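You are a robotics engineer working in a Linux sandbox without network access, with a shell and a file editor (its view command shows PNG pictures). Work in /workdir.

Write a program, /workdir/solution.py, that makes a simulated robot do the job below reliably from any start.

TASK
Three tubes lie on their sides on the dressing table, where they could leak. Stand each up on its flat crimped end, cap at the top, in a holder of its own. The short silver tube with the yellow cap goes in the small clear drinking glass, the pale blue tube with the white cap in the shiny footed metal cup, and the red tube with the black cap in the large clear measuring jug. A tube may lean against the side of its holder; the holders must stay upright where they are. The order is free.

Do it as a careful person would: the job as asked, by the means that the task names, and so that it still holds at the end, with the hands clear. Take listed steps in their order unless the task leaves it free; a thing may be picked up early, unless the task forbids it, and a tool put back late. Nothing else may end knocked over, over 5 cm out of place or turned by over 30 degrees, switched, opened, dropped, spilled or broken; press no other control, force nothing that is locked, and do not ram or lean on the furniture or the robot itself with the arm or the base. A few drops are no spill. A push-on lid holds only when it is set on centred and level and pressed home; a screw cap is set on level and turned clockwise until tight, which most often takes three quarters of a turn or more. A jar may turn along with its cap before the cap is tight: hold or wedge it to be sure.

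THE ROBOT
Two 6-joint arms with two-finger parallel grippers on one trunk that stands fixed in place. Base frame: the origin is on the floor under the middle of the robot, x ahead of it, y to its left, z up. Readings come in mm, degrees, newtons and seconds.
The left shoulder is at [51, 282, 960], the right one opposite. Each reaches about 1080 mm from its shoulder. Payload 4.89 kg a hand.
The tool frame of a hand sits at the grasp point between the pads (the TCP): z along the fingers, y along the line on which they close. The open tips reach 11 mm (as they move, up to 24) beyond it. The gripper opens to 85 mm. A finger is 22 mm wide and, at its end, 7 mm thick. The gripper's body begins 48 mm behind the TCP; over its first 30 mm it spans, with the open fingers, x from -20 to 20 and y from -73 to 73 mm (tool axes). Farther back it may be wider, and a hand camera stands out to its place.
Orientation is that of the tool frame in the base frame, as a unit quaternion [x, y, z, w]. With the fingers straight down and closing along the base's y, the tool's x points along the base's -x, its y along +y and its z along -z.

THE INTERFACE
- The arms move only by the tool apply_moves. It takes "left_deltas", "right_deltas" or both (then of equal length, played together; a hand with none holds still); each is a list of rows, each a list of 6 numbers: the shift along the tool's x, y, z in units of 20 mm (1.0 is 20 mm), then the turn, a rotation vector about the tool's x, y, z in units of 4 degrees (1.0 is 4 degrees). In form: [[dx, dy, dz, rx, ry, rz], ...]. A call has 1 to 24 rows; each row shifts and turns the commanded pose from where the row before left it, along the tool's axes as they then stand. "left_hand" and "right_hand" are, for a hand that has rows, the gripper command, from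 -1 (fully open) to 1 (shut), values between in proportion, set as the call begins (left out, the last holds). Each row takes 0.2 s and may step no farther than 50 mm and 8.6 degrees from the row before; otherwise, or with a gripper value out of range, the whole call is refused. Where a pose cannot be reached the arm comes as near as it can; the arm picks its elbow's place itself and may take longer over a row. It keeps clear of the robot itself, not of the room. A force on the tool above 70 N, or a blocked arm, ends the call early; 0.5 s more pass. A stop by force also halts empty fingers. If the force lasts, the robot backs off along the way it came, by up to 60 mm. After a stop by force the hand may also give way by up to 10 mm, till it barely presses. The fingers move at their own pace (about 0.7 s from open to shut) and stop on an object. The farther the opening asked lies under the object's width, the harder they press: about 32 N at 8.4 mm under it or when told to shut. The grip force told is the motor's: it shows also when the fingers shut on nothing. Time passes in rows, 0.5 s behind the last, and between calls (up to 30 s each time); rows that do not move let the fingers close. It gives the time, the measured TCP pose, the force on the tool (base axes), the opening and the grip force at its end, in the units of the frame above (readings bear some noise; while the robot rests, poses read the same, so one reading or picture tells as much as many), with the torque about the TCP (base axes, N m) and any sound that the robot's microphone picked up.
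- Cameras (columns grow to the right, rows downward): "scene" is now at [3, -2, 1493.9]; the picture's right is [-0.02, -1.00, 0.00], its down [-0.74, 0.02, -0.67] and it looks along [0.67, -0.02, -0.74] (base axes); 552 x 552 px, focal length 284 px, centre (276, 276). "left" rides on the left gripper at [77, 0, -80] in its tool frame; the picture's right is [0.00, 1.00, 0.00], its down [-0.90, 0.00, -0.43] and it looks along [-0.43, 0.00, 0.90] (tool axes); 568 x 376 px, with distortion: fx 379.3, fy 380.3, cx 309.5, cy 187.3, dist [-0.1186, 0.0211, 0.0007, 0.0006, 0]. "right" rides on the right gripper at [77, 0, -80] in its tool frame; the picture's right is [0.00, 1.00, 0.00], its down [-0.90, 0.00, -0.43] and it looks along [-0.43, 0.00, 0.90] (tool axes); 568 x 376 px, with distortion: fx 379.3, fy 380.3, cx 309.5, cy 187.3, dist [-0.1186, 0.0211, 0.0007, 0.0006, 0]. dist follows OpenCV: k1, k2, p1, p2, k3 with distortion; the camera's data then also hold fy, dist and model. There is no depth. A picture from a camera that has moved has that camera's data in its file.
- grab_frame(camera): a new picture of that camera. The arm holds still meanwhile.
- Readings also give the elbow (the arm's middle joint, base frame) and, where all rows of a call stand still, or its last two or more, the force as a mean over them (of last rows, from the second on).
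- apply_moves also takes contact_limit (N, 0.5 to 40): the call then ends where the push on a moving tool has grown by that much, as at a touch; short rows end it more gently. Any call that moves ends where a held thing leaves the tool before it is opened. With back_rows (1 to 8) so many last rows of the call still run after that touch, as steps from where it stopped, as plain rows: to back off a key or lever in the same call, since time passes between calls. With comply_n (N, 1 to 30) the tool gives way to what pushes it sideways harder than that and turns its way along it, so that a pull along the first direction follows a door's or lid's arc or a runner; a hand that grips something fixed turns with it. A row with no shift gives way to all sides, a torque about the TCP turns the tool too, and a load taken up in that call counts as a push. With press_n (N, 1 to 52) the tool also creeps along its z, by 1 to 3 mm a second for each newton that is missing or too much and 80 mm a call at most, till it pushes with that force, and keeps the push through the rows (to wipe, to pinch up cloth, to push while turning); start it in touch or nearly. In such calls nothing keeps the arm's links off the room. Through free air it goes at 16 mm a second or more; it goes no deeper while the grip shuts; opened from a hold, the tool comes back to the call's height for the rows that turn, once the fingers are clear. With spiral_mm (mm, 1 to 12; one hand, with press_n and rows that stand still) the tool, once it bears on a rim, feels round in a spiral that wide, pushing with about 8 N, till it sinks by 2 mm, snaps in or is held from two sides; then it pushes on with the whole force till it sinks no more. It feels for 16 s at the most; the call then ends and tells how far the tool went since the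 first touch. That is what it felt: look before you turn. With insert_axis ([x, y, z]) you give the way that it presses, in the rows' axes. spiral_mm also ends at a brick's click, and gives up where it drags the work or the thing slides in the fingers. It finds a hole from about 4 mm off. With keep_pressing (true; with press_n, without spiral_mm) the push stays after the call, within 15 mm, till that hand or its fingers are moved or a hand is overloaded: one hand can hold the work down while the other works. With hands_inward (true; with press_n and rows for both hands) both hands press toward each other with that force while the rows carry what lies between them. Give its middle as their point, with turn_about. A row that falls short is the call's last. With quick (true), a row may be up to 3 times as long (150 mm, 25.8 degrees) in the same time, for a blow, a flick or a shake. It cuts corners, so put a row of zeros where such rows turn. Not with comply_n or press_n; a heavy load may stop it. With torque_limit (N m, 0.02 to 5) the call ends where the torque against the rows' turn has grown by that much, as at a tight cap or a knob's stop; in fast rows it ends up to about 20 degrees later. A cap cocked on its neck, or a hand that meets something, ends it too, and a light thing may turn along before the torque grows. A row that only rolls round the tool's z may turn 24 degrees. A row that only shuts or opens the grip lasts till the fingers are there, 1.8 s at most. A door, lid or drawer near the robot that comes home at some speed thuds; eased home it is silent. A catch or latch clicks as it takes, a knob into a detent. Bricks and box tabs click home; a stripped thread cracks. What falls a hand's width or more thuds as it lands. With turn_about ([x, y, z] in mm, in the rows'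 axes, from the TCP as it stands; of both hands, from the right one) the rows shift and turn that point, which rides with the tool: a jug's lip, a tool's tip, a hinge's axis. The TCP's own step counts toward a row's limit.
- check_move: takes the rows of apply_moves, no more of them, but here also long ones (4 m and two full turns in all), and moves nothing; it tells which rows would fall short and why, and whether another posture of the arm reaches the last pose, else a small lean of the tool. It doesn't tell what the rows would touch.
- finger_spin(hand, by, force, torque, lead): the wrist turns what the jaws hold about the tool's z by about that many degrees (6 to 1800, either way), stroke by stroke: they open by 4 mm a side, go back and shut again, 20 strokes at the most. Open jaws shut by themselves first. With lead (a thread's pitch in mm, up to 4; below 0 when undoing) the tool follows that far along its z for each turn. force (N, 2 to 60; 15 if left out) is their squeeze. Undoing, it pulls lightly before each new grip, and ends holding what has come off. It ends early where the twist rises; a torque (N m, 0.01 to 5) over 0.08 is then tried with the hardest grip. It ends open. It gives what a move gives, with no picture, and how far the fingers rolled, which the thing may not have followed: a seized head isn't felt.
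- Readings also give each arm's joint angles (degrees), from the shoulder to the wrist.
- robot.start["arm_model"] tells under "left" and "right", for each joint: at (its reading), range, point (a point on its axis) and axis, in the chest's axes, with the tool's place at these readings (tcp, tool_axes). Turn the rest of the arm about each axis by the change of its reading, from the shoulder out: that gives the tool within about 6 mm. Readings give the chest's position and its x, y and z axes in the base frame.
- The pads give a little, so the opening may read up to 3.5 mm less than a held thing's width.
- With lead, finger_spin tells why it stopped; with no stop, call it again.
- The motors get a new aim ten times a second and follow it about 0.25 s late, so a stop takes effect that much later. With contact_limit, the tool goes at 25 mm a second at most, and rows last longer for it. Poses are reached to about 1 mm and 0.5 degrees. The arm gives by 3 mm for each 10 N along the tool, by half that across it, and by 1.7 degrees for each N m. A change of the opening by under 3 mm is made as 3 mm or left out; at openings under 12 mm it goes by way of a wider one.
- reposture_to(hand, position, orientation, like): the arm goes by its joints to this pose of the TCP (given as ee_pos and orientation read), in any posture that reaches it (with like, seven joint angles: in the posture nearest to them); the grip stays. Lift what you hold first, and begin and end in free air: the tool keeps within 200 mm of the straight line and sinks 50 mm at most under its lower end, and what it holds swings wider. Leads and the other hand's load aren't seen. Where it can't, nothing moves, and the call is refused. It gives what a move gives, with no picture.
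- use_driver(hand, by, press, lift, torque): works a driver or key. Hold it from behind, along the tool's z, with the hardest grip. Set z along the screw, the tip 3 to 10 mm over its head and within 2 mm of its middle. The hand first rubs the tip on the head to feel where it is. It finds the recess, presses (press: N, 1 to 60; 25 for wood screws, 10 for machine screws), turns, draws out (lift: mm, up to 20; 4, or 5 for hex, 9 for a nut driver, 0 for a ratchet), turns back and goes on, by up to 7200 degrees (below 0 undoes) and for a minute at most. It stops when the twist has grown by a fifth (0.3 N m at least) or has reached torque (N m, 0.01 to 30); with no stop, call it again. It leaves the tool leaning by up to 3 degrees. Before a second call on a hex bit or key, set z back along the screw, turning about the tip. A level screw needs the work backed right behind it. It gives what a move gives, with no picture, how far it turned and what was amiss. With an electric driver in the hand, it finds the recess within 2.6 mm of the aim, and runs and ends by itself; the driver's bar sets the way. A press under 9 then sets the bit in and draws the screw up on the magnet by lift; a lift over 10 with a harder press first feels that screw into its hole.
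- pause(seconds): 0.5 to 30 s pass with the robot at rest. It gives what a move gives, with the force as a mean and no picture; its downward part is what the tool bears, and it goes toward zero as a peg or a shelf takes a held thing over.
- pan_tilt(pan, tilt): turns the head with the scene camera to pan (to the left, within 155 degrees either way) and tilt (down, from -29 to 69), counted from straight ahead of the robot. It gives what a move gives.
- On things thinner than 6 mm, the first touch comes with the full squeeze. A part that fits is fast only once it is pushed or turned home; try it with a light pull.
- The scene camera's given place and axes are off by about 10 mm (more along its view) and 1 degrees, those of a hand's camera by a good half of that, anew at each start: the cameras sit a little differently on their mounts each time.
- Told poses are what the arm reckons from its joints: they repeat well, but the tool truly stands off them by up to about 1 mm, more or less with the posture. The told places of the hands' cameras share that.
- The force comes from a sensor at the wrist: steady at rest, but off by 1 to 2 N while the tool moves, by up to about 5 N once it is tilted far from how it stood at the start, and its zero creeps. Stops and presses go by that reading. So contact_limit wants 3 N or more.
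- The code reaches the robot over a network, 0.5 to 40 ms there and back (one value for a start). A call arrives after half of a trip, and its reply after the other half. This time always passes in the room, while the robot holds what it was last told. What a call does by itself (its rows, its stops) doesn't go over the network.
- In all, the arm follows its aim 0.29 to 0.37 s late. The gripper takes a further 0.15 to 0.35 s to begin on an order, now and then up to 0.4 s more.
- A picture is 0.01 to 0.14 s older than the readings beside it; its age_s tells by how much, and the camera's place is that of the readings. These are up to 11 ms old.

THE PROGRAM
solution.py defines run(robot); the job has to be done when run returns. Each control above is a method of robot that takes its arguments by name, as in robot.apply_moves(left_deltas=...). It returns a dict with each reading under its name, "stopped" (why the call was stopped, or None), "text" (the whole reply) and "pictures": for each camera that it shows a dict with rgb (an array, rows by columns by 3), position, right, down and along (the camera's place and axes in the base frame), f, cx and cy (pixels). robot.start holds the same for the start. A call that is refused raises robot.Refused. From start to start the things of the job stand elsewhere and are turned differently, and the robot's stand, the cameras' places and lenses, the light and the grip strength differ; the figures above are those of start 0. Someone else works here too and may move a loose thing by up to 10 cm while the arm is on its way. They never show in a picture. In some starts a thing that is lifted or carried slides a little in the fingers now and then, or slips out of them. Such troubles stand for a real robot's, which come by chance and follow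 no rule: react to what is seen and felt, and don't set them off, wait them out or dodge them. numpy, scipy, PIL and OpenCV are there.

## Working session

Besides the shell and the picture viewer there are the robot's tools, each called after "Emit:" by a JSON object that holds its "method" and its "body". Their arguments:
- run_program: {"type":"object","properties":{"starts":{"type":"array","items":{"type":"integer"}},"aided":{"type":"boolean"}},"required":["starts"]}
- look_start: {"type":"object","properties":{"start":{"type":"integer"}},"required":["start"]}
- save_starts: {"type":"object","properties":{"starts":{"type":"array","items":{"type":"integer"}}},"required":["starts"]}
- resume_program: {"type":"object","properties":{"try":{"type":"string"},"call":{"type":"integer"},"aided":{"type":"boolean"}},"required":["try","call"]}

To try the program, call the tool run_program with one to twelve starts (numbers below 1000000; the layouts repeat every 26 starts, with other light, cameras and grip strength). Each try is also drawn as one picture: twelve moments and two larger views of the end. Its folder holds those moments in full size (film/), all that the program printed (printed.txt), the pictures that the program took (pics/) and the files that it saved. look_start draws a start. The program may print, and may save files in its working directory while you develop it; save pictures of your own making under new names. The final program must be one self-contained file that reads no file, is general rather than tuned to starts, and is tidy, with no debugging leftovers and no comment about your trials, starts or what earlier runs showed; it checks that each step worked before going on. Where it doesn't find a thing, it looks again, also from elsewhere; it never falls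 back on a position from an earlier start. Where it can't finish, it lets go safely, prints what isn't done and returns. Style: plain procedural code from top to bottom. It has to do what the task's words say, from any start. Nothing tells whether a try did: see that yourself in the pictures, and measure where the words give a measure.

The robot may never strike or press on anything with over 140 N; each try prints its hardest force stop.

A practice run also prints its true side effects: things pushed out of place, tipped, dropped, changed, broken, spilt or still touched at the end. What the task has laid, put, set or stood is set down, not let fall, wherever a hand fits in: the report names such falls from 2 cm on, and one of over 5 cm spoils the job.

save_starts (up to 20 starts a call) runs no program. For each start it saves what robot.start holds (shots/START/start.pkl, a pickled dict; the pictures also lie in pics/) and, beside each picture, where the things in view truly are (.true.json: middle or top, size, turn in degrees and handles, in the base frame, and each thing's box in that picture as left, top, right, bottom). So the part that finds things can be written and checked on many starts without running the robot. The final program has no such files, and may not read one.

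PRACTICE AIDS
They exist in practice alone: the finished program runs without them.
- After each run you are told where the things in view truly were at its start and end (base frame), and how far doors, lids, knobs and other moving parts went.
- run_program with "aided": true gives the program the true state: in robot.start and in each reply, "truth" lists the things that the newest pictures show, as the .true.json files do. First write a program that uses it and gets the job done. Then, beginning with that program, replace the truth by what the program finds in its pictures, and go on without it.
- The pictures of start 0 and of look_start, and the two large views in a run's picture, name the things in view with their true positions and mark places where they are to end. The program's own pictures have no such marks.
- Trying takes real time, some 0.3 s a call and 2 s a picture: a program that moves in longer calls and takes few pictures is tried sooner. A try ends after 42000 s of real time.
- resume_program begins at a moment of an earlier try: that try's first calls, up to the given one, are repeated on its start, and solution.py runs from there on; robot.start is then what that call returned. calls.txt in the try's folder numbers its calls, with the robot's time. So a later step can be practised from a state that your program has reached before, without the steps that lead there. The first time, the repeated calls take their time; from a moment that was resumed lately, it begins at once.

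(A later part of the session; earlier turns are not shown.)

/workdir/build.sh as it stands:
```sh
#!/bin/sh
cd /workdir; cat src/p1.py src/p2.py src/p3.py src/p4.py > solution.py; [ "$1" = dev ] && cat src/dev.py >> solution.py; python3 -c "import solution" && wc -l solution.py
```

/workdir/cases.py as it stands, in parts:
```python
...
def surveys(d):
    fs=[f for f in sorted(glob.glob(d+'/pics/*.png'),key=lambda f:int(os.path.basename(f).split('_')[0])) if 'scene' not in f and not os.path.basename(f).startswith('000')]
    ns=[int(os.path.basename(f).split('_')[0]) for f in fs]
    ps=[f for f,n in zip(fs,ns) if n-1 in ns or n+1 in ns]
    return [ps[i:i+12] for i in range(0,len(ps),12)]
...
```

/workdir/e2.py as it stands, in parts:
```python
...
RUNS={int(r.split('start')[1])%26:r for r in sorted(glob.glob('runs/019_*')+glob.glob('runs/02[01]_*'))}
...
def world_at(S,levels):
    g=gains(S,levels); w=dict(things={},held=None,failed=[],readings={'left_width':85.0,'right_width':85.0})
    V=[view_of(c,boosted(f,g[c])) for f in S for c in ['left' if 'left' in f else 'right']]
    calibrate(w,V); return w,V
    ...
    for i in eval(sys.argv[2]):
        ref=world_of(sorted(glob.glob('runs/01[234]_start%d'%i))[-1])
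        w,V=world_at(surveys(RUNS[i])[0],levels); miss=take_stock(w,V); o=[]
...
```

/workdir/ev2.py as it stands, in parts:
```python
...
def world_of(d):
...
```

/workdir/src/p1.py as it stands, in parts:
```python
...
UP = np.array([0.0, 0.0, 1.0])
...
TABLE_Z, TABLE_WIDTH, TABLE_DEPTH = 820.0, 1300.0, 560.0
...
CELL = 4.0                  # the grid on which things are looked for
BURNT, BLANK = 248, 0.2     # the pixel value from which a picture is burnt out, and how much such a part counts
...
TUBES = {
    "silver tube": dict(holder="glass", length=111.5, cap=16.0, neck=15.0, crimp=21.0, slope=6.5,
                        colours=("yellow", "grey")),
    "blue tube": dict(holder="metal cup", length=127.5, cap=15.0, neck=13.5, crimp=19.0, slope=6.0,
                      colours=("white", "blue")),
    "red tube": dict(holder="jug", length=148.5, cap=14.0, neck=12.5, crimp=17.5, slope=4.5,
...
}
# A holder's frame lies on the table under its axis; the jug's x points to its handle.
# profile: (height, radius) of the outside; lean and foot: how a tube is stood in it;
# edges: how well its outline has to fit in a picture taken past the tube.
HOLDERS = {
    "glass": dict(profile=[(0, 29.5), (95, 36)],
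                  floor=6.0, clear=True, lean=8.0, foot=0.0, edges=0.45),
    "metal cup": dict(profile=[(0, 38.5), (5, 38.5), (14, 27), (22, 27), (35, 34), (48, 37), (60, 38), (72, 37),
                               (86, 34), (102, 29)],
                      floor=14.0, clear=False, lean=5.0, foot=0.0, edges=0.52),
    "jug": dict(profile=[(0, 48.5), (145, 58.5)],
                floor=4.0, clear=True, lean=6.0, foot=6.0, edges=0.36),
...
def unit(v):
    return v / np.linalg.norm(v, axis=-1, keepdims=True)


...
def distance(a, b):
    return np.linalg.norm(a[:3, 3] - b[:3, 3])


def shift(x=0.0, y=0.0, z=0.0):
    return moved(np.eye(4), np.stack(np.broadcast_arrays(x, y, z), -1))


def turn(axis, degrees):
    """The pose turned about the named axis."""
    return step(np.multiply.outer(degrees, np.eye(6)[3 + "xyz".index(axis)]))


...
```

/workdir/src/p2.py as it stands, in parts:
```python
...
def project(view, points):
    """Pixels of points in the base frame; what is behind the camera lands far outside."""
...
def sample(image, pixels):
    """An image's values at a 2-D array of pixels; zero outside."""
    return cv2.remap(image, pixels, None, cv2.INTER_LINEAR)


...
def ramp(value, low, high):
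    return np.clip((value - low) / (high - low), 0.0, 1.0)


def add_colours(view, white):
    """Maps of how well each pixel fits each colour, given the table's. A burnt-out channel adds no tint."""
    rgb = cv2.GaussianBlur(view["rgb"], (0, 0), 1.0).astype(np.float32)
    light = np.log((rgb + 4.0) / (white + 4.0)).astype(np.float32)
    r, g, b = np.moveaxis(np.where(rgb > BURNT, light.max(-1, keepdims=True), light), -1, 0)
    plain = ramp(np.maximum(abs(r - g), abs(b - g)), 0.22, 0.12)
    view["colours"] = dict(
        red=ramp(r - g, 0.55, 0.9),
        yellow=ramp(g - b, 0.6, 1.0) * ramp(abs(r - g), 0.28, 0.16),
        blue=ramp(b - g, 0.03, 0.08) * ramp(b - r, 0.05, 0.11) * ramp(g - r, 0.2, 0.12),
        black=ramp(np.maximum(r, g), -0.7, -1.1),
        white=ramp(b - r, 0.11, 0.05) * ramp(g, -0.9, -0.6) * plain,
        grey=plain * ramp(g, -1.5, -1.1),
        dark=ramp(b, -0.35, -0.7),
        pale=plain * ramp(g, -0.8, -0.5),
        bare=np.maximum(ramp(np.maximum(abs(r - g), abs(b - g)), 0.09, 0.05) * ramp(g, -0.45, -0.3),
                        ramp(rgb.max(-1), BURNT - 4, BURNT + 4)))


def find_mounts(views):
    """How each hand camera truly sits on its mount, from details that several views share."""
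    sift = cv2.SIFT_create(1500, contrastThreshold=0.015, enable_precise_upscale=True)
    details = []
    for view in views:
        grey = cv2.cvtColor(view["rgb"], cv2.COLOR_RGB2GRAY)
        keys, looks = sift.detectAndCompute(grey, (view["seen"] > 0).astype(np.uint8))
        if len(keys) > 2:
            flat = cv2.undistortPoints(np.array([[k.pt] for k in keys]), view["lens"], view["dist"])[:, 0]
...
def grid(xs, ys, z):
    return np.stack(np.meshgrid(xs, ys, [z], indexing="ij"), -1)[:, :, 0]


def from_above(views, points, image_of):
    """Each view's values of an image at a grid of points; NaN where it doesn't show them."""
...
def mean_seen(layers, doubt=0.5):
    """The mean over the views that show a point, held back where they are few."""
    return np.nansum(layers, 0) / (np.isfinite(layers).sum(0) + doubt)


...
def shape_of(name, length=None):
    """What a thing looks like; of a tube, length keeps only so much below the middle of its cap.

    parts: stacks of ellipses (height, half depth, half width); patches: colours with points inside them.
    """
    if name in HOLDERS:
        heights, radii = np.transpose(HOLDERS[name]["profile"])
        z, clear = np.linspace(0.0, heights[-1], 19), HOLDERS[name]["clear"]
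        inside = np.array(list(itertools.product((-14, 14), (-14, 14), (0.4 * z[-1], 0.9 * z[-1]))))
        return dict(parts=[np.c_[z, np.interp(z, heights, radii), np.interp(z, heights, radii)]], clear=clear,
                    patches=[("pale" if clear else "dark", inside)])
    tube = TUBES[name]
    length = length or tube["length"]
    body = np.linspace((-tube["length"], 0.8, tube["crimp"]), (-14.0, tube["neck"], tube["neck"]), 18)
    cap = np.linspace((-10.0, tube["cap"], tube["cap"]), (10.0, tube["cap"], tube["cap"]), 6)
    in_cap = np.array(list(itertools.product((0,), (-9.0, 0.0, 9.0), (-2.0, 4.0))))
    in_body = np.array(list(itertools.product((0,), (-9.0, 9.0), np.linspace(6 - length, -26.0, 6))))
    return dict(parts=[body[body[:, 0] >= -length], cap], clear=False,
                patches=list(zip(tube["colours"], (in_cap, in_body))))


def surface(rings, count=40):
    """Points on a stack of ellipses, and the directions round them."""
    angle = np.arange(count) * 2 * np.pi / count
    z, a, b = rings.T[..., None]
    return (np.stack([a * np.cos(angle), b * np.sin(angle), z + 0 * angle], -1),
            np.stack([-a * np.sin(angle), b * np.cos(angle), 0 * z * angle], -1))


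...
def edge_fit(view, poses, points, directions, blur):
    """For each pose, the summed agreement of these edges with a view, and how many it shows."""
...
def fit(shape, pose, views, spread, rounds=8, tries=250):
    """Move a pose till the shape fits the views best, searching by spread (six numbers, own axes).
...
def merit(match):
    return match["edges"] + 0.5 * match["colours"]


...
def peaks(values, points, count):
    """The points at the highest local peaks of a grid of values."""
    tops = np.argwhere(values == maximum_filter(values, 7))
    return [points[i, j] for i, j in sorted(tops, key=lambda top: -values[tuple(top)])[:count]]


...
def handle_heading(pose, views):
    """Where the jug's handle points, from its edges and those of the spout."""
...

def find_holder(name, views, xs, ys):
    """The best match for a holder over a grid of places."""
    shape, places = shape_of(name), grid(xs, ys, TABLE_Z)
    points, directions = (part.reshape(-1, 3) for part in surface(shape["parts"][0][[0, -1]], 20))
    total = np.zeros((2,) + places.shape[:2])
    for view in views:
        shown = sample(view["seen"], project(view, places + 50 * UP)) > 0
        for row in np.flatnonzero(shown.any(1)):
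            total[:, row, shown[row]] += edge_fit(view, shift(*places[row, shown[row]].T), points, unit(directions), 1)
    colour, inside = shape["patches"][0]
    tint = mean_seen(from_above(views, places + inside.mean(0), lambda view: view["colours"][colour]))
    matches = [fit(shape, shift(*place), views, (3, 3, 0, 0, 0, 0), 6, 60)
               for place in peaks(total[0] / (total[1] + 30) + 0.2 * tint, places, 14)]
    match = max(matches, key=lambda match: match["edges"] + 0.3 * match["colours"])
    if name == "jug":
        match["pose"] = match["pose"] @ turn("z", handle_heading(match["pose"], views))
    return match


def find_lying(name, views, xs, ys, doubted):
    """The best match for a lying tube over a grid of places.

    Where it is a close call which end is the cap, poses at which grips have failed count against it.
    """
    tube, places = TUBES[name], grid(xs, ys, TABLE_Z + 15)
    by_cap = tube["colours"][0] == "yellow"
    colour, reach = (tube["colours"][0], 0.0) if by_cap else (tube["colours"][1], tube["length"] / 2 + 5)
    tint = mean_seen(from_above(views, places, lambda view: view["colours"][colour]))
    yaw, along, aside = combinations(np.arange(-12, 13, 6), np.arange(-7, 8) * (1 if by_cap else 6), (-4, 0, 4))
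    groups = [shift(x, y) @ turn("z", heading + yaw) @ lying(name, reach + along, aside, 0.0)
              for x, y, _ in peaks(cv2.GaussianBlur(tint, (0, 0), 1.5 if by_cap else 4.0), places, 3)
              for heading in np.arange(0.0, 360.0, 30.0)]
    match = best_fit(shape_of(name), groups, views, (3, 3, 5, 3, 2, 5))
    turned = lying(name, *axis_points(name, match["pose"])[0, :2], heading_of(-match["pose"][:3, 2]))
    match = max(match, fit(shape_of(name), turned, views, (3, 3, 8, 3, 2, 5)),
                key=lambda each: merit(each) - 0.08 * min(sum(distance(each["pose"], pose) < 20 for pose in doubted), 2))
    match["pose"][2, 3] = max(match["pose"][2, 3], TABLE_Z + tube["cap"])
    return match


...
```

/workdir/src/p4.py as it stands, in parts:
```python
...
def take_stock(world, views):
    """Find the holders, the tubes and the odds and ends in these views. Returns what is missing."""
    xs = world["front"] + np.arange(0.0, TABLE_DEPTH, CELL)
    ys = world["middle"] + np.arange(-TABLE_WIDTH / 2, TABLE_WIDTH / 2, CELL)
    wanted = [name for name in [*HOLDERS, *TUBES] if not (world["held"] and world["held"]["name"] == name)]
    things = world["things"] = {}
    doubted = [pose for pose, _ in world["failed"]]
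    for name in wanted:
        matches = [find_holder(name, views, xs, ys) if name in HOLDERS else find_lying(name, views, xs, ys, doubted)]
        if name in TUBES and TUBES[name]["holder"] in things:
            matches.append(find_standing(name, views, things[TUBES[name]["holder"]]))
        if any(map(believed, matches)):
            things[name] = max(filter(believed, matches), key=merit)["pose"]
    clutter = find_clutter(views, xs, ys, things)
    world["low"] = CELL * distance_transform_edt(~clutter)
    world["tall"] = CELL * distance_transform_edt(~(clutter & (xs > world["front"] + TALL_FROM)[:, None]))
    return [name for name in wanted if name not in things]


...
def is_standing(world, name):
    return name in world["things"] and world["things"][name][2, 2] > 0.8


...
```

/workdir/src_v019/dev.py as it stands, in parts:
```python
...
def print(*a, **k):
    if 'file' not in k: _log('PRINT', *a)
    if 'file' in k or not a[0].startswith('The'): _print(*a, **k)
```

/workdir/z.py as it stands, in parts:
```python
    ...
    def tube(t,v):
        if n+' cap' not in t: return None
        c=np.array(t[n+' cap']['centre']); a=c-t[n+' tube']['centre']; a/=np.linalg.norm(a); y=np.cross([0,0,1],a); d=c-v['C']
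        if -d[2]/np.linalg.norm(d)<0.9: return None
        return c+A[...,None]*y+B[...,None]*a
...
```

View /workdir/v/m.png

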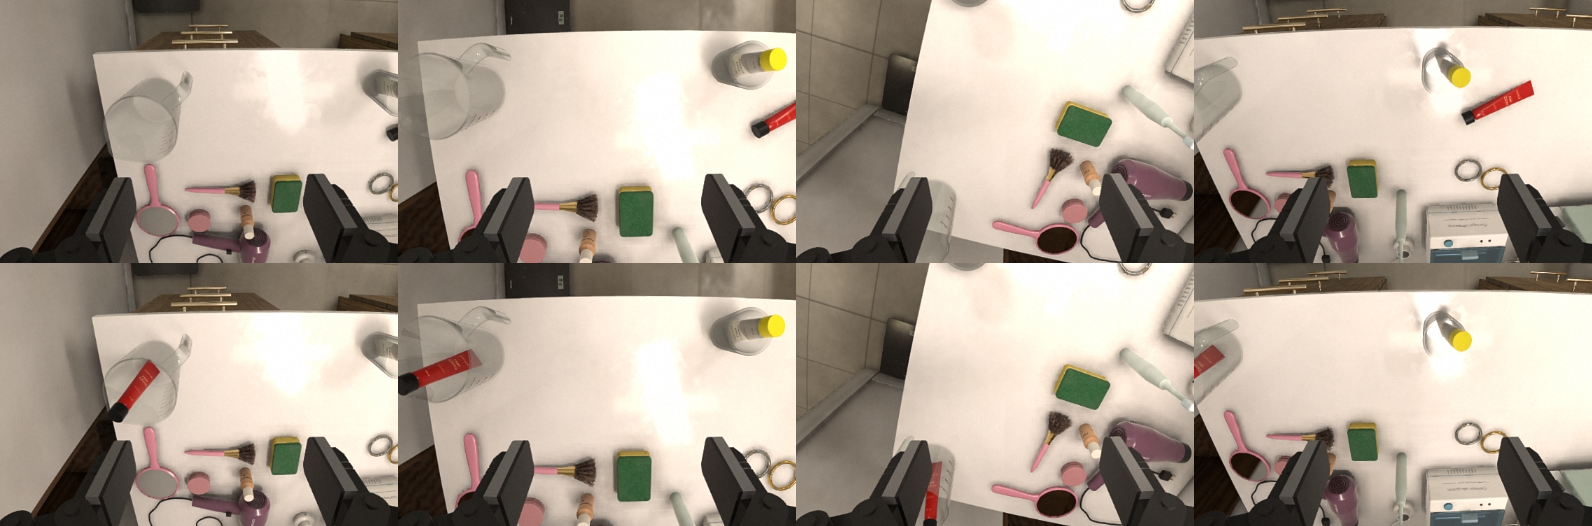

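```bash
cd /workdir && cat > e7.py <<'EOF'
# rank and fit of the true holder places in the first and last survey of saved runs
from e2 import *
levels=eval(sys.argv[1])
def coarse(name,V,xs,ys):
    sh=shape_of(name); places = grid(xs, ys, TABLE_Z)
    points, directions = (part.reshape(-1, 3) for part in surface(sh["parts"][0][[0, -1]], 20))
    total = np.zeros((2,) + places.shape[:2])
    for view in V:
        shown = sample(view["seen"], project(view, places + 50 * UP)) > 0
        for row in np.flatnonzero(shown.any(1)):
            total[:, row, shown[row]] += edge_fit(view, shift(*places[row, shown[row]].T), points, unit(directions), 1)
    colour, inside = sh["patches"][0]
    tint = mean_seen(from_above(V, places + inside.mean(0), lambda view: view["colours"][colour]))
    return total[0] / (total[1] + 30),tint,places
for i in eval(sys.argv[2]):
    ref=world_of(sorted(glob.glob('runs/01[234]_start%d'%i))[-1]); S=surveys(RUNS[i])
    for k in (0,-1):
        w,V=world_at(S[k],levels)
        xs = w["front"] + np.arange(0.0, TABLE_DEPTH, CELL); ys = w["middle"] + np.arange(-TABLE_WIDTH / 2, TABLE_WIDTH / 2, CELL)
        o=[]
        for n in HOLDERS:
            sh=shape_of(n); t=fit(sh,shift(*ref['things'][n][:3,3]),V,(3,3,0,0,0,0),6,60)
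            val,tint,places=coarse(n,V,xs,ys); r=[]
            for wt in (0.2,0.1,0.0):
                P=peaks(val+wt*tint,places,200); r.append(min([j for j,p in enumerate(P) if np.linalg.norm(p[:2]-t['pose'][:2,3])<10]+[99]))
            P=[p for p in peaks(val+0.2*tint,places,14) if np.linalg.norm(p[:2]-t['pose'][:2,3])>25]
            f=max((fit(sh,shift(*p),V,(3,3,0,0,0,0),6,60) for p in P),key=lambda m:m['edges']*(m['colours']>0.33))
            o.append('%s %.2f/%.2f r%s f%.2f'%(n[:3],t['edges'],t['colours'],','.join(map(str,r)),f['edges']))
        print(i,k,' | '.join(o),flush=True)
EOF
cat > e7.sh <<'EOF'
#!/bin/bash
export OMP_NUM_THREADS=1 OPENBLAS_NUM_THREADS=1
(python3 e7.py "$1" "range(0,26,2)" > v/a.txt 2>&1 & python3 e7.py "$1" "range(1,26,2)" > v/b.txt 2>&1; wait); echo "== $1"; cat v/a.txt v/b.txt | sort -n -s -k1,1
EOF
chmod +x e7.sh; time ./e7.sh "(0,0)"
```

```text
== (0,0)
0 0 gla 0.89/0.94 r0,0,0 f0.32 | met 1.00/0.87 r0,0,0 f0.29 | jug 0.80/0.98 r0,0,0 f0.39
0 -1 gla 0.81/0.78 r1,1,1 f0.32 | met 0.81/0.79 r0,0,0 f0.40 | jug 0.75/0.59 r1,1,1 f0.37
1 0 gla 0.88/0.89 r0,0,0 f0.31 | met 0.92/0.90 r0,0,0 f0.31 | jug 0.82/0.98 r0,0,0 f0.29
1 -1 gla 0.81/0.74 r0,0,1 f0.49 | met 0.83/0.80 r0,0,0 f0.33 | jug 0.75/0.62 r1,0,0 f0.27
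2 0 gla 0.88/0.78 r0,0,0 f0.34 | met 1.00/0.82 r0,0,0 f0.37 | jug 0.81/0.92 r0,0,0 f0.29
2 -1 gla 0.82/0.65 r0,0,0 f0.55 | met 0.87/0.70 r0,0,0 f0.37 | jug 0.78/0.66 r1,1,2 f0.27
3 0 gla 0.88/0.90 r0,0,0 f0.33 | met 0.95/0.75 r0,0,0 f0.30 | jug 0.79/0.92 r0,0,0 f0.35
3 -1 gla 0.82/0.78 r2,2,2 f0.38 | met 0.89/0.75 r0,0,0 f0.38 | jug 0.75/0.59 r1,1,1 f0.39
4 0 gla 0.82/0.73 r0,0,0 f0.56 | met 0.99/0.73 r0,0,0 f0.35 | jug 0.79/0.93 r0,0,0 f0.34
4 -1 gla 0.80/0.62 r2,2,0 f0.51 | met 0.95/0.69 r0,0,0 f0.32 | jug 0.74/0.61 r2,1,1 f0.36
5 0 gla 0.91/0.95 r0,0,0 f0.33 | met 0.98/0.86 r0,0,0 f0.30 | jug 0.75/0.94 r0,0,0 f0.36
5 -1 gla 0.85/0.69 r1,1,1 f0.34 | met 0.84/0.73 r0,0,0 f0.40 | jug 0.70/0.62 r2,2,2 f0.35
6 0 gla 0.86/0.95 r0,0,0 f0.57 | met 1.02/0.81 r0,0,0 f0.30 | jug 0.80/0.98 r0,0,0 f0.25
6 -1 gla 0.81/0.75 r1,1,1 f0.51 | met 0.91/0.74 r0,0,0 f0.43 | jug 0.76/0.80 r0,0,0 f0.30
7 0 gla 0.82/0.90 r0,0,0 f0.55 | met 0.97/0.83 r0,0,0 f0.31 | jug 0.77/0.98 r0,0,0 f0.30
7 -1 gla 0.82/0.73 r2,2,2 f0.29 | met 0.89/0.73 r0,0,0 f0.34 | jug 0.71/0.62 r2,2,2 f0.29
8 0 gla 0.90/0.96 r0,0,0 f0.59 | met 0.98/0.84 r0,0,0 f0.27 | jug 0.78/0.97 r0,0,0 f0.29
8 -1 gla 0.84/0.68 r2,1,0 f0.56 | met 0.85/0.73 r0,0,0 f0.38 | jug 0.77/0.69 r1,1,1 f0.28
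9 0 gla 0.91/0.94 r0,0,0 f0.34 | met 0.97/0.91 r0,0,0 f0.30 | jug 0.76/0.98 r0,0,0 f0.36
9 -1 gla 0.80/0.61 r2,2,2 f0.34 | met 0.92/0.87 r0,0,0 f0.30 | jug 0.73/0.65 r1,1,1 f0.42
10 0 gla 0.85/0.94 r0,0,0 f0.33 | met 0.90/0.84 r0,0,0 f0.29 | jug 0.76/0.92 r0,0,0 f0.36
10 -1 gla 0.80/0.78 r2,2,2 f0.36 | met 0.84/0.73 r0,0,0 f0.40 | jug 0.71/0.54 r2,0,0 f0.48
11 0 gla 0.91/0.88 r0,0,0 f0.59 | met 0.99/0.73 r0,0,0 f0.30 | jug 0.80/0.90 r0,1,1 f0.46
11 -1 gla 0.87/0.66 r2,3,3 f0.57 | met 0.97/0.72 r0,0,0 f0.43 | jug 0.78/0.41 r26,8,2 f0.36
12 0 gla 0.82/0.88 r1,0,0 f0.51 | met 0.93/0.76 r0,0,0 f0.28 | jug 0.80/0.97 r0,0,0 f0.37
12 -1 gla 0.78/0.82 r2,2,2 f0.30 | met 0.85/0.75 r0,0,0 f0.36 | jug 0.79/0.59 r1,0,0 f0.41
13 0 gla 0.91/0.90 r0,0,0 f0.52 | met 0.97/0.81 r0,0,0 f0.36 | jug 0.82/0.97 r0,0,0 f0.43
13 -1 gla 0.84/0.69 r1,1,1 f0.42 | met 0.91/0.80 r0,0,0 f0.42 | jug 0.78/0.73 r0,0,0 f0.40
14 0 gla 0.77/0.88 r0,0,0 f0.38 | met 1.02/0.93 r0,0,0 f0.31 | jug 0.79/0.96 r0,0,0 f0.33
14 -1 gla 0.85/0.64 r2,1,0 f0.37 | met 0.91/0.79 r0,0,0 f0.39 | jug 0.79/0.70 r0,0,0 f0.33
15 0 gla 0.90/0.92 r0,0,0 f0.26 | met 0.97/0.80 r0,0,0 f0.29 | jug 0.77/0.86 r0,0,0 f0.36
15 -1 gla 0.87/0.70 r2,2,2 f0.28 | met 0.93/0.77 r0,0,0 f0.43 | jug 0.74/0.52 r6,5,1 f0.35
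16 0 gla 0.78/0.96 r1,1,1 f0.36 | met 0.96/0.91 r0,0,0 f0.29 | jug 0.80/0.98 r0,0,0 f0.47
16 -1 gla 0.80/0.76 r2,2,2 f0.38 | met 0.81/0.83 r0,0,0 f0.36 | jug 0.76/0.53 r4,0,0 f0.49
17 0 gla 0.86/0.90 r0,0,0 f0.49 | met 0.95/0.85 r0,0,0 f0.29 | jug 0.82/0.98 r0,0,0 f0.42
17 -1 gla 0.78/0.76 r2,2,2 f0.46 | met 0.89/0.77 r0,0,0 f0.34 | jug 0.77/0.53 r2,1,1 f0.45
18 0 gla 0.92/0.89 r0,0,0 f0.37 | met 1.00/0.83 r0,0,0 f0.28 | jug 0.78/0.95 r0,0,0 f0.36
18 -1 gla 0.85/0.64 r1,1,1 f0.36 | met 0.88/0.82 r0,0,0 f0.37 | jug 0.77/0.66 r1,1,1 f0.40
19 0 gla 0.85/0.93 r0,0,0 f0.32 | met 0.92/0.95 r0,0,0 f0.29 | jug 0.75/0.95 r0,0,0 f0.30
19 -1 gla 0.81/0.73 r1,2,2 f0.34 | met 0.79/0.81 r0,0,0 f0.33 | jug 0.72/0.61 r3,2,2 f0.30
20 0 gla 0.93/0.94 r0,0,0 f0.38 | met 1.00/0.91 r0,0,0 f0.31 | jug 0.72/0.97 r0,0,1 f0.42
20 -1 gla 0.82/0.70 r2,2,2 f0.42 | met 0.90/0.84 r0,0,0 f0.35 | jug 0.72/0.62 r2,1,1 f0.42
21 0 gla 0.93/0.92 r0,0,0 f0.56 | met 1.02/0.78 r0,0,0 f0.29 | jug 0.75/0.93 r0,0,0 f0.29
21 -1 gla 0.86/0.66 r0,0,0 f0.51 | met 0.87/0.72 r0,0,0 f0.39 | jug 0.70/0.60 r2,2,2 f0.33
22 0 gla 0.82/0.76 r0,0,0 f0.44 | met 0.94/0.77 r0,0,0 f0.28 | jug 0.75/0.94 r0,0,0 f0.33
22 -1 gla 0.83/0.75 r0,0,0 f0.27 | met 0.82/0.75 r0,0,0 f0.34 | jug 0.73/0.73 r1,1,1 f0.31
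23 0 gla 0.87/0.91 r0,0,0 f0.53 | met 0.98/0.81 r0,0,0 f0.23 | jug 0.77/0.94 r0,0,0 f0.28
23 -1 gla 0.80/0.72 r1,1,1 f0.45 | met 0.85/0.76 r0,0,0 f0.36 | jug 0.78/0.66 r2,2,2 f0.38
24 0 gla 0.87/0.86 r0,0,0 f0.57 | met 0.99/0.79 r0,0,0 f0.32 | jug 0.79/0.98 r0,0,0 f0.29
24 -1 gla 0.80/0.58 r2,1,1 f0.53 | met 0.92/0.77 r0,0,0 f0.35 | jug 0.73/0.70 r0,0,1 f0.38
25 0 gla 0.85/0.91 r0,0,0 f0.30 | met 0.96/0.84 r0,0,0 f0.27 | jug 0.74/0.97 r0,0,0 f0.25
25 -1 gla 0.80/0.77 r1,1,1 f0.46 | met 0.89/0.74 r0,0,0 f0.36 | jug 0.69/0.57 r3,1,1 f0.26
real	2m30.499s
user	4m54.145s
sys	0m1.206s
```

```bash
cd /workdir && ./e7.sh "(295,295)" > v/o.txt; python3 - <<'EOF'
import re,numpy as np
R={}
for l in open('/workdir/v/o.txt'):
    for m in re.finditer(r'(\w+) ([\d.-]+)/([\d.-]+) r(\d+),(\d+),(\d+) f([\d.-]+)',l): R.setdefault(m[1],[]).append([float(x) for x in m.groups()[1:]])
for n,a in R.items():
    a=np.array(a); print(n,len(a),'edges',np.sort(a[:,0])[:6],'col',np.sort(a[:,1])[:5],'ranks',[np.sort(a[:,k])[-4:] for k in (2,3,4)],'false',np.sort(a[:,5])[-5:],'min gap',np.sort(a[:,0]-a[:,5])[:3].round(2))
EOF
grep -v gla v/o.txt | head
```

```text
gla 52 edges [0.69 0.73 0.73 0.75 0.75 0.76] col [0.66 0.67 0.68 0.7  0.71] ranks [array([2., 2., 2., 2.]), array([2., 2., 2., 3.]), array([2., 2., 3., 3.])] false [0.59 0.59 0.6  0.61 0.62] min gap [0.1  0.14 0.14]
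met 52 edges [0.72 0.76 0.78 0.83 0.83 0.85] col [0.51 0.54 0.56 0.58 0.6 ] ranks [array([0., 0., 0., 0.]), array([0., 0., 0., 0.]), array([0., 0., 0., 1.])] false [0.43 0.44 0.46 0.47 0.5 ] min gap [0.36 0.37 0.4 ]
jug 52 edges [0.44 0.47 0.48 0.58 0.6  0.61] col [0.4  0.4  0.46 0.47 0.49] ranks [array([22., 33., 39., 89.]), array([10., 15., 27., 43.]), array([ 8., 10., 17., 21.])] false [0.48 0.48 0.53 0.53 0.54] min gap [0.03 0.05 0.13]
== (295,295)
```

```bash
cd /workdir && python3 - <<'EOF'
import re
p=open('src/p2.py').read()
old=p[p.index('def find_holder'):p.index('def find_lying')]
new='''def find_holder(name, views, xs, ys, others):
    """The best match for a holder over a grid of places, apart from the poses of the other holders."""
    shape, places = shape_of(name), grid(xs, ys, TABLE_Z)
    points, directions = (part.reshape(-1, 3) for part in surface(shape["parts"][0][[0, -1]], 20))
    total = np.zeros((2,) + places.shape[:2])
    for view in views:
        shown = sample(view["seen"], project(view, places + 50 * UP)) > 0
        for row in np.flatnonzero(shown.any(1)):
            total[:, row, shown[row]] += edge_fit(view, shift(*places[row, shown[row]].T), points, unit(directions), 1)
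    for pose in others:
        total[0, np.linalg.norm(places - pose[:3, 3], axis=-1) < 50] = 0.0
    matches = [fit(shape, shift(*place), views, (3, 3, 0, 0, 0, 0), 6, 60)
               for place in peaks(total[0] / (total[1] + 30), places, 24)]
    match = max(matches, key=lambda match: match["edges"] + 0.3 * match["colours"])
    if name == "jug":
        match["pose"] = match["pose"] @ turn("z", handle_heading(match["pose"], views))
    return match


'''
p=p.replace(old,new)
old=p[p.index('    view["colours"] = dict(\n'):p.index('def find_mounts')]
new='''    red, yellow = ramp(r - g, 0.55, 0.9), ramp(g - b, 0.6, 1.0) * ramp(abs(r - g), 0.28, 0.16)
    view["colours"] = dict(
        red=red,
        yellow=yellow,
        blue=ramp(b - g, 0.03, 0.08) * ramp(b - r, 0.05, 0.11) * ramp(g - r, 0.2, 0.12),
        black=ramp(np.maximum(r, g), -0.7, -1.1),
        white=ramp(b - r, 0.11, 0.05) * ramp(g, -0.9, -0.6) * plain,
        grey=plain * ramp(g, -1.5, -1.1),
        metal=ramp(b, -0.35, -0.7),
        clear=np.max([plain * ramp(g, -0.8, -0.5), red, yellow], 0),
        bare=np.maximum(ramp(np.maximum(abs(r - g), abs(b - g)), 0.09, 0.05) * ramp(g, -0.45, -0.3),
                        ramp(rgb.max(-1), BURNT - 4, BURNT + 4)))


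'''
p=p.replace(old,new)
p=p.replace('''    """Maps of how well each pixel fits each colour, given the table's. A burnt-out channel adds no tint."""''',
'''    """Maps of how well each pixel fits each colour, given the table's.

    A burnt-out channel adds no tint. Through something clear one sees the table or a tube.
    """''')
p=p.replace('("pale" if clear else "dark", inside)','("clear" if clear else "metal", inside)')
old='''    match = max(match, fit(shape_of(name), turned, views, (3, 3, 8, 3, 2, 5)),
                key=lambda each: merit(each) - 0.08 * min(sum(distance(each["pose"], pose) < 20 for pose in doubted), 2))
'''
new='''    both = match, fit(shape_of(name), turned, views, (3, 3, 8, 3, 2, 5))
    doubts = [min(sum(distance(each["pose"], pose) < 20 for pose in doubted), 2) for each in both]
    match = both[np.argmax([merit(each) - 0.08 * doubt for each, doubt in zip(both, doubts)])]
'''
assert old in p
p=p.replace(old,new)
open('src/p2.py','w').write(p)

p=open('src/p4.py').read()
old='''        matches = [find_holder(name, views, xs, ys) if name in HOLDERS else find_lying(name, views, xs, ys, doubted)]
        if name in TUBES and TUBES[name]["holder"] in things:
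'''
new='''        if name in HOLDERS:
            matches = [find_holder(name, views, xs, ys, things.values())]
        else:
            matches = [find_lying(name, views, xs, ys, doubted)]
        if name in TUBES and TUBES[name]["holder"] in things:
'''
assert old in p
open('src/p4.py','w').write(p.replace(old,new))

p=open('src/p1.py').read()
g='''    "glass": dict(profile=[(0, 29.5), (95, 36)],
                  floor=6.0, clear=True, lean=8.0, foot=0.0, edges=0.45),
'''
p=p.replace(g,'').replace('''    "jug": dict(profile''',g+'''    "jug": dict(profile''')
p=p.replace('''# A holder's frame lies on the table under its axis; the jug's x points to its handle.
''','''# The holders, the easiest to make out first. A frame lies on the table under the axis; the jug's x points to its handle.
''')
open('src/p1.py','w').write(p)
EOF
awk 'length>120{print FILENAME": "FNR": "length}' src/p[1-4].py; sed -n 58,75p src/p1.py
```

```text
src/p1.py: 64: 121
                        colours=("yellow", "grey")),
    "blue tube": dict(holder="metal cup", length=127.5, cap=15.0, neck=13.5, crimp=19.0, slope=6.0,
                      colours=("white", "blue")),
    "red tube": dict(holder="jug", length=148.5, cap=14.0, neck=12.5, crimp=17.5, slope=4.5,
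                     colours=("black", "red")),
}
# The holders, the easiest to make out first. A frame lies on the table under the axis; the jug's x points to its handle.
# profile: (height, radius) of the outside; lean and foot: how a tube is stood in it;
# edges: how well its outline has to fit in a picture taken past the tube.
HOLDERS = {
    "metal cup": dict(profile=[(0, 38.5), (5, 38.5), (14, 27), (22, 27), (35, 34), (48, 37), (60, 38), (72, 37),
                               (86, 34), (102, 29)],
                      floor=14.0, clear=False, lean=5.0, foot=0.0, edges=0.52),
    "glass": dict(profile=[(0, 29.5), (95, 36)],
                  floor=6.0, clear=True, lean=8.0, foot=0.0, edges=0.45),
    "jug": dict(profile=[(0, 48.5), (145, 58.5)],
                floor=4.0, clear=True, lean=6.0, foot=6.0, edges=0.36),
}
```

```bash
cd /workdir && python3 - <<'EOF'
p=open('src/p1.py').read()
p=p.replace('''# The holders, the easiest to make out first. A frame lies on the table under the axis; the jug's x points to its handle.
''','''# The holders, in the order in which they are looked for.
# A holder's frame lies on the table under its axis; the jug's x points to its handle.
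''')
open('src/p1.py','w').write(p)
EOF
cat > e8.py <<'EOF'
# first and last survey of saved runs: what is missing or misplaced
from e2 import *
levels=eval(sys.argv[1])
for i in eval(sys.argv[2]):
    ref=world_of(sorted(glob.glob('runs/01[234]_start%d'%i))[-1]); S=surveys(RUNS[i])
    for k in (0,-1):
        if RUNS[i].endswith('975895') and k==-1: S=surveys('runs/023_start975895')
        w,V=world_at(S[k],levels); miss=take_stock(w,V); o=[]
        for n in [*HOLDERS,*TUBES]:
            if n in miss: o.append('MISS '+n)
            elif n in HOLDERS or k==0:
                e=distance(w['things'][n],ref['things'][n])
                if e>9: o.append('%s d%.0f'%(n,e))
            elif not is_standing(w,n): o.append('NOT STANDING '+n)
        if o: print(i,k,' | '.join(o),flush=True)
EOF
sed 's/e7.py/e8.py/g' e7.sh > e8.sh; chmod +x e8.sh; time ./e8.sh "(0,0)"
```

```text
== (0,0)
real	5m57.215s
user	11m45.435s
sys	0m1.621s
```

```bash
cd /workdir && time ./e8.sh "(295,295)"
```

```text
== (295,295)
1 -1 jug d455 | NOT STANDING red tube
14 0 blue tube d977
real	6m49.385s
user	13m22.831s
sys	0m1.964s
```

```bash
cd /workdir && awk 'length>120{print FILENAME": "FNR": "length}' src/p[1-4].py; ./build.sh && grep -c "_wrap\|pickle\|open(" solution.py; python3 -m pyflakes solution.py 2>&1 | head; cp solution.py solution_final_b.py; python3 - <<'EOF'
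import glob,random
used={int(r.split('start')[1]) for r in glob.glob('/workdir/runs/*_start*')}
random.seed(77)
lay=list(range(26)); random.shuffle(lay); out=[]
for l in lay:
    while True:
        s=l+26*random.randrange(100,38000)
        if s not in used: break
    out.append(s)
print(out[:9]); print(out[9:18]); print(out[18:]); print(lay)
EOF
```

```text
1227 solution.py
0
python3.13: No module named pyflakes
[550370, 202467, 151149, 941453, 446230, 912464, 802855, 351874, 386996]
[329229, 125060, 140544, 343603, 956979, 748330, 920586, 132621, 172733]
[363905, 562981, 152148, 164327, 985588, 788512, 137782, 919281]
[2, 5, 11, 19, 18, 20, 1, 16, 12, 17, 0, 14, 13, 23, 24, 4, 21, 15, 9, 3, 22, 7, 6, 10, 8, 25]
```

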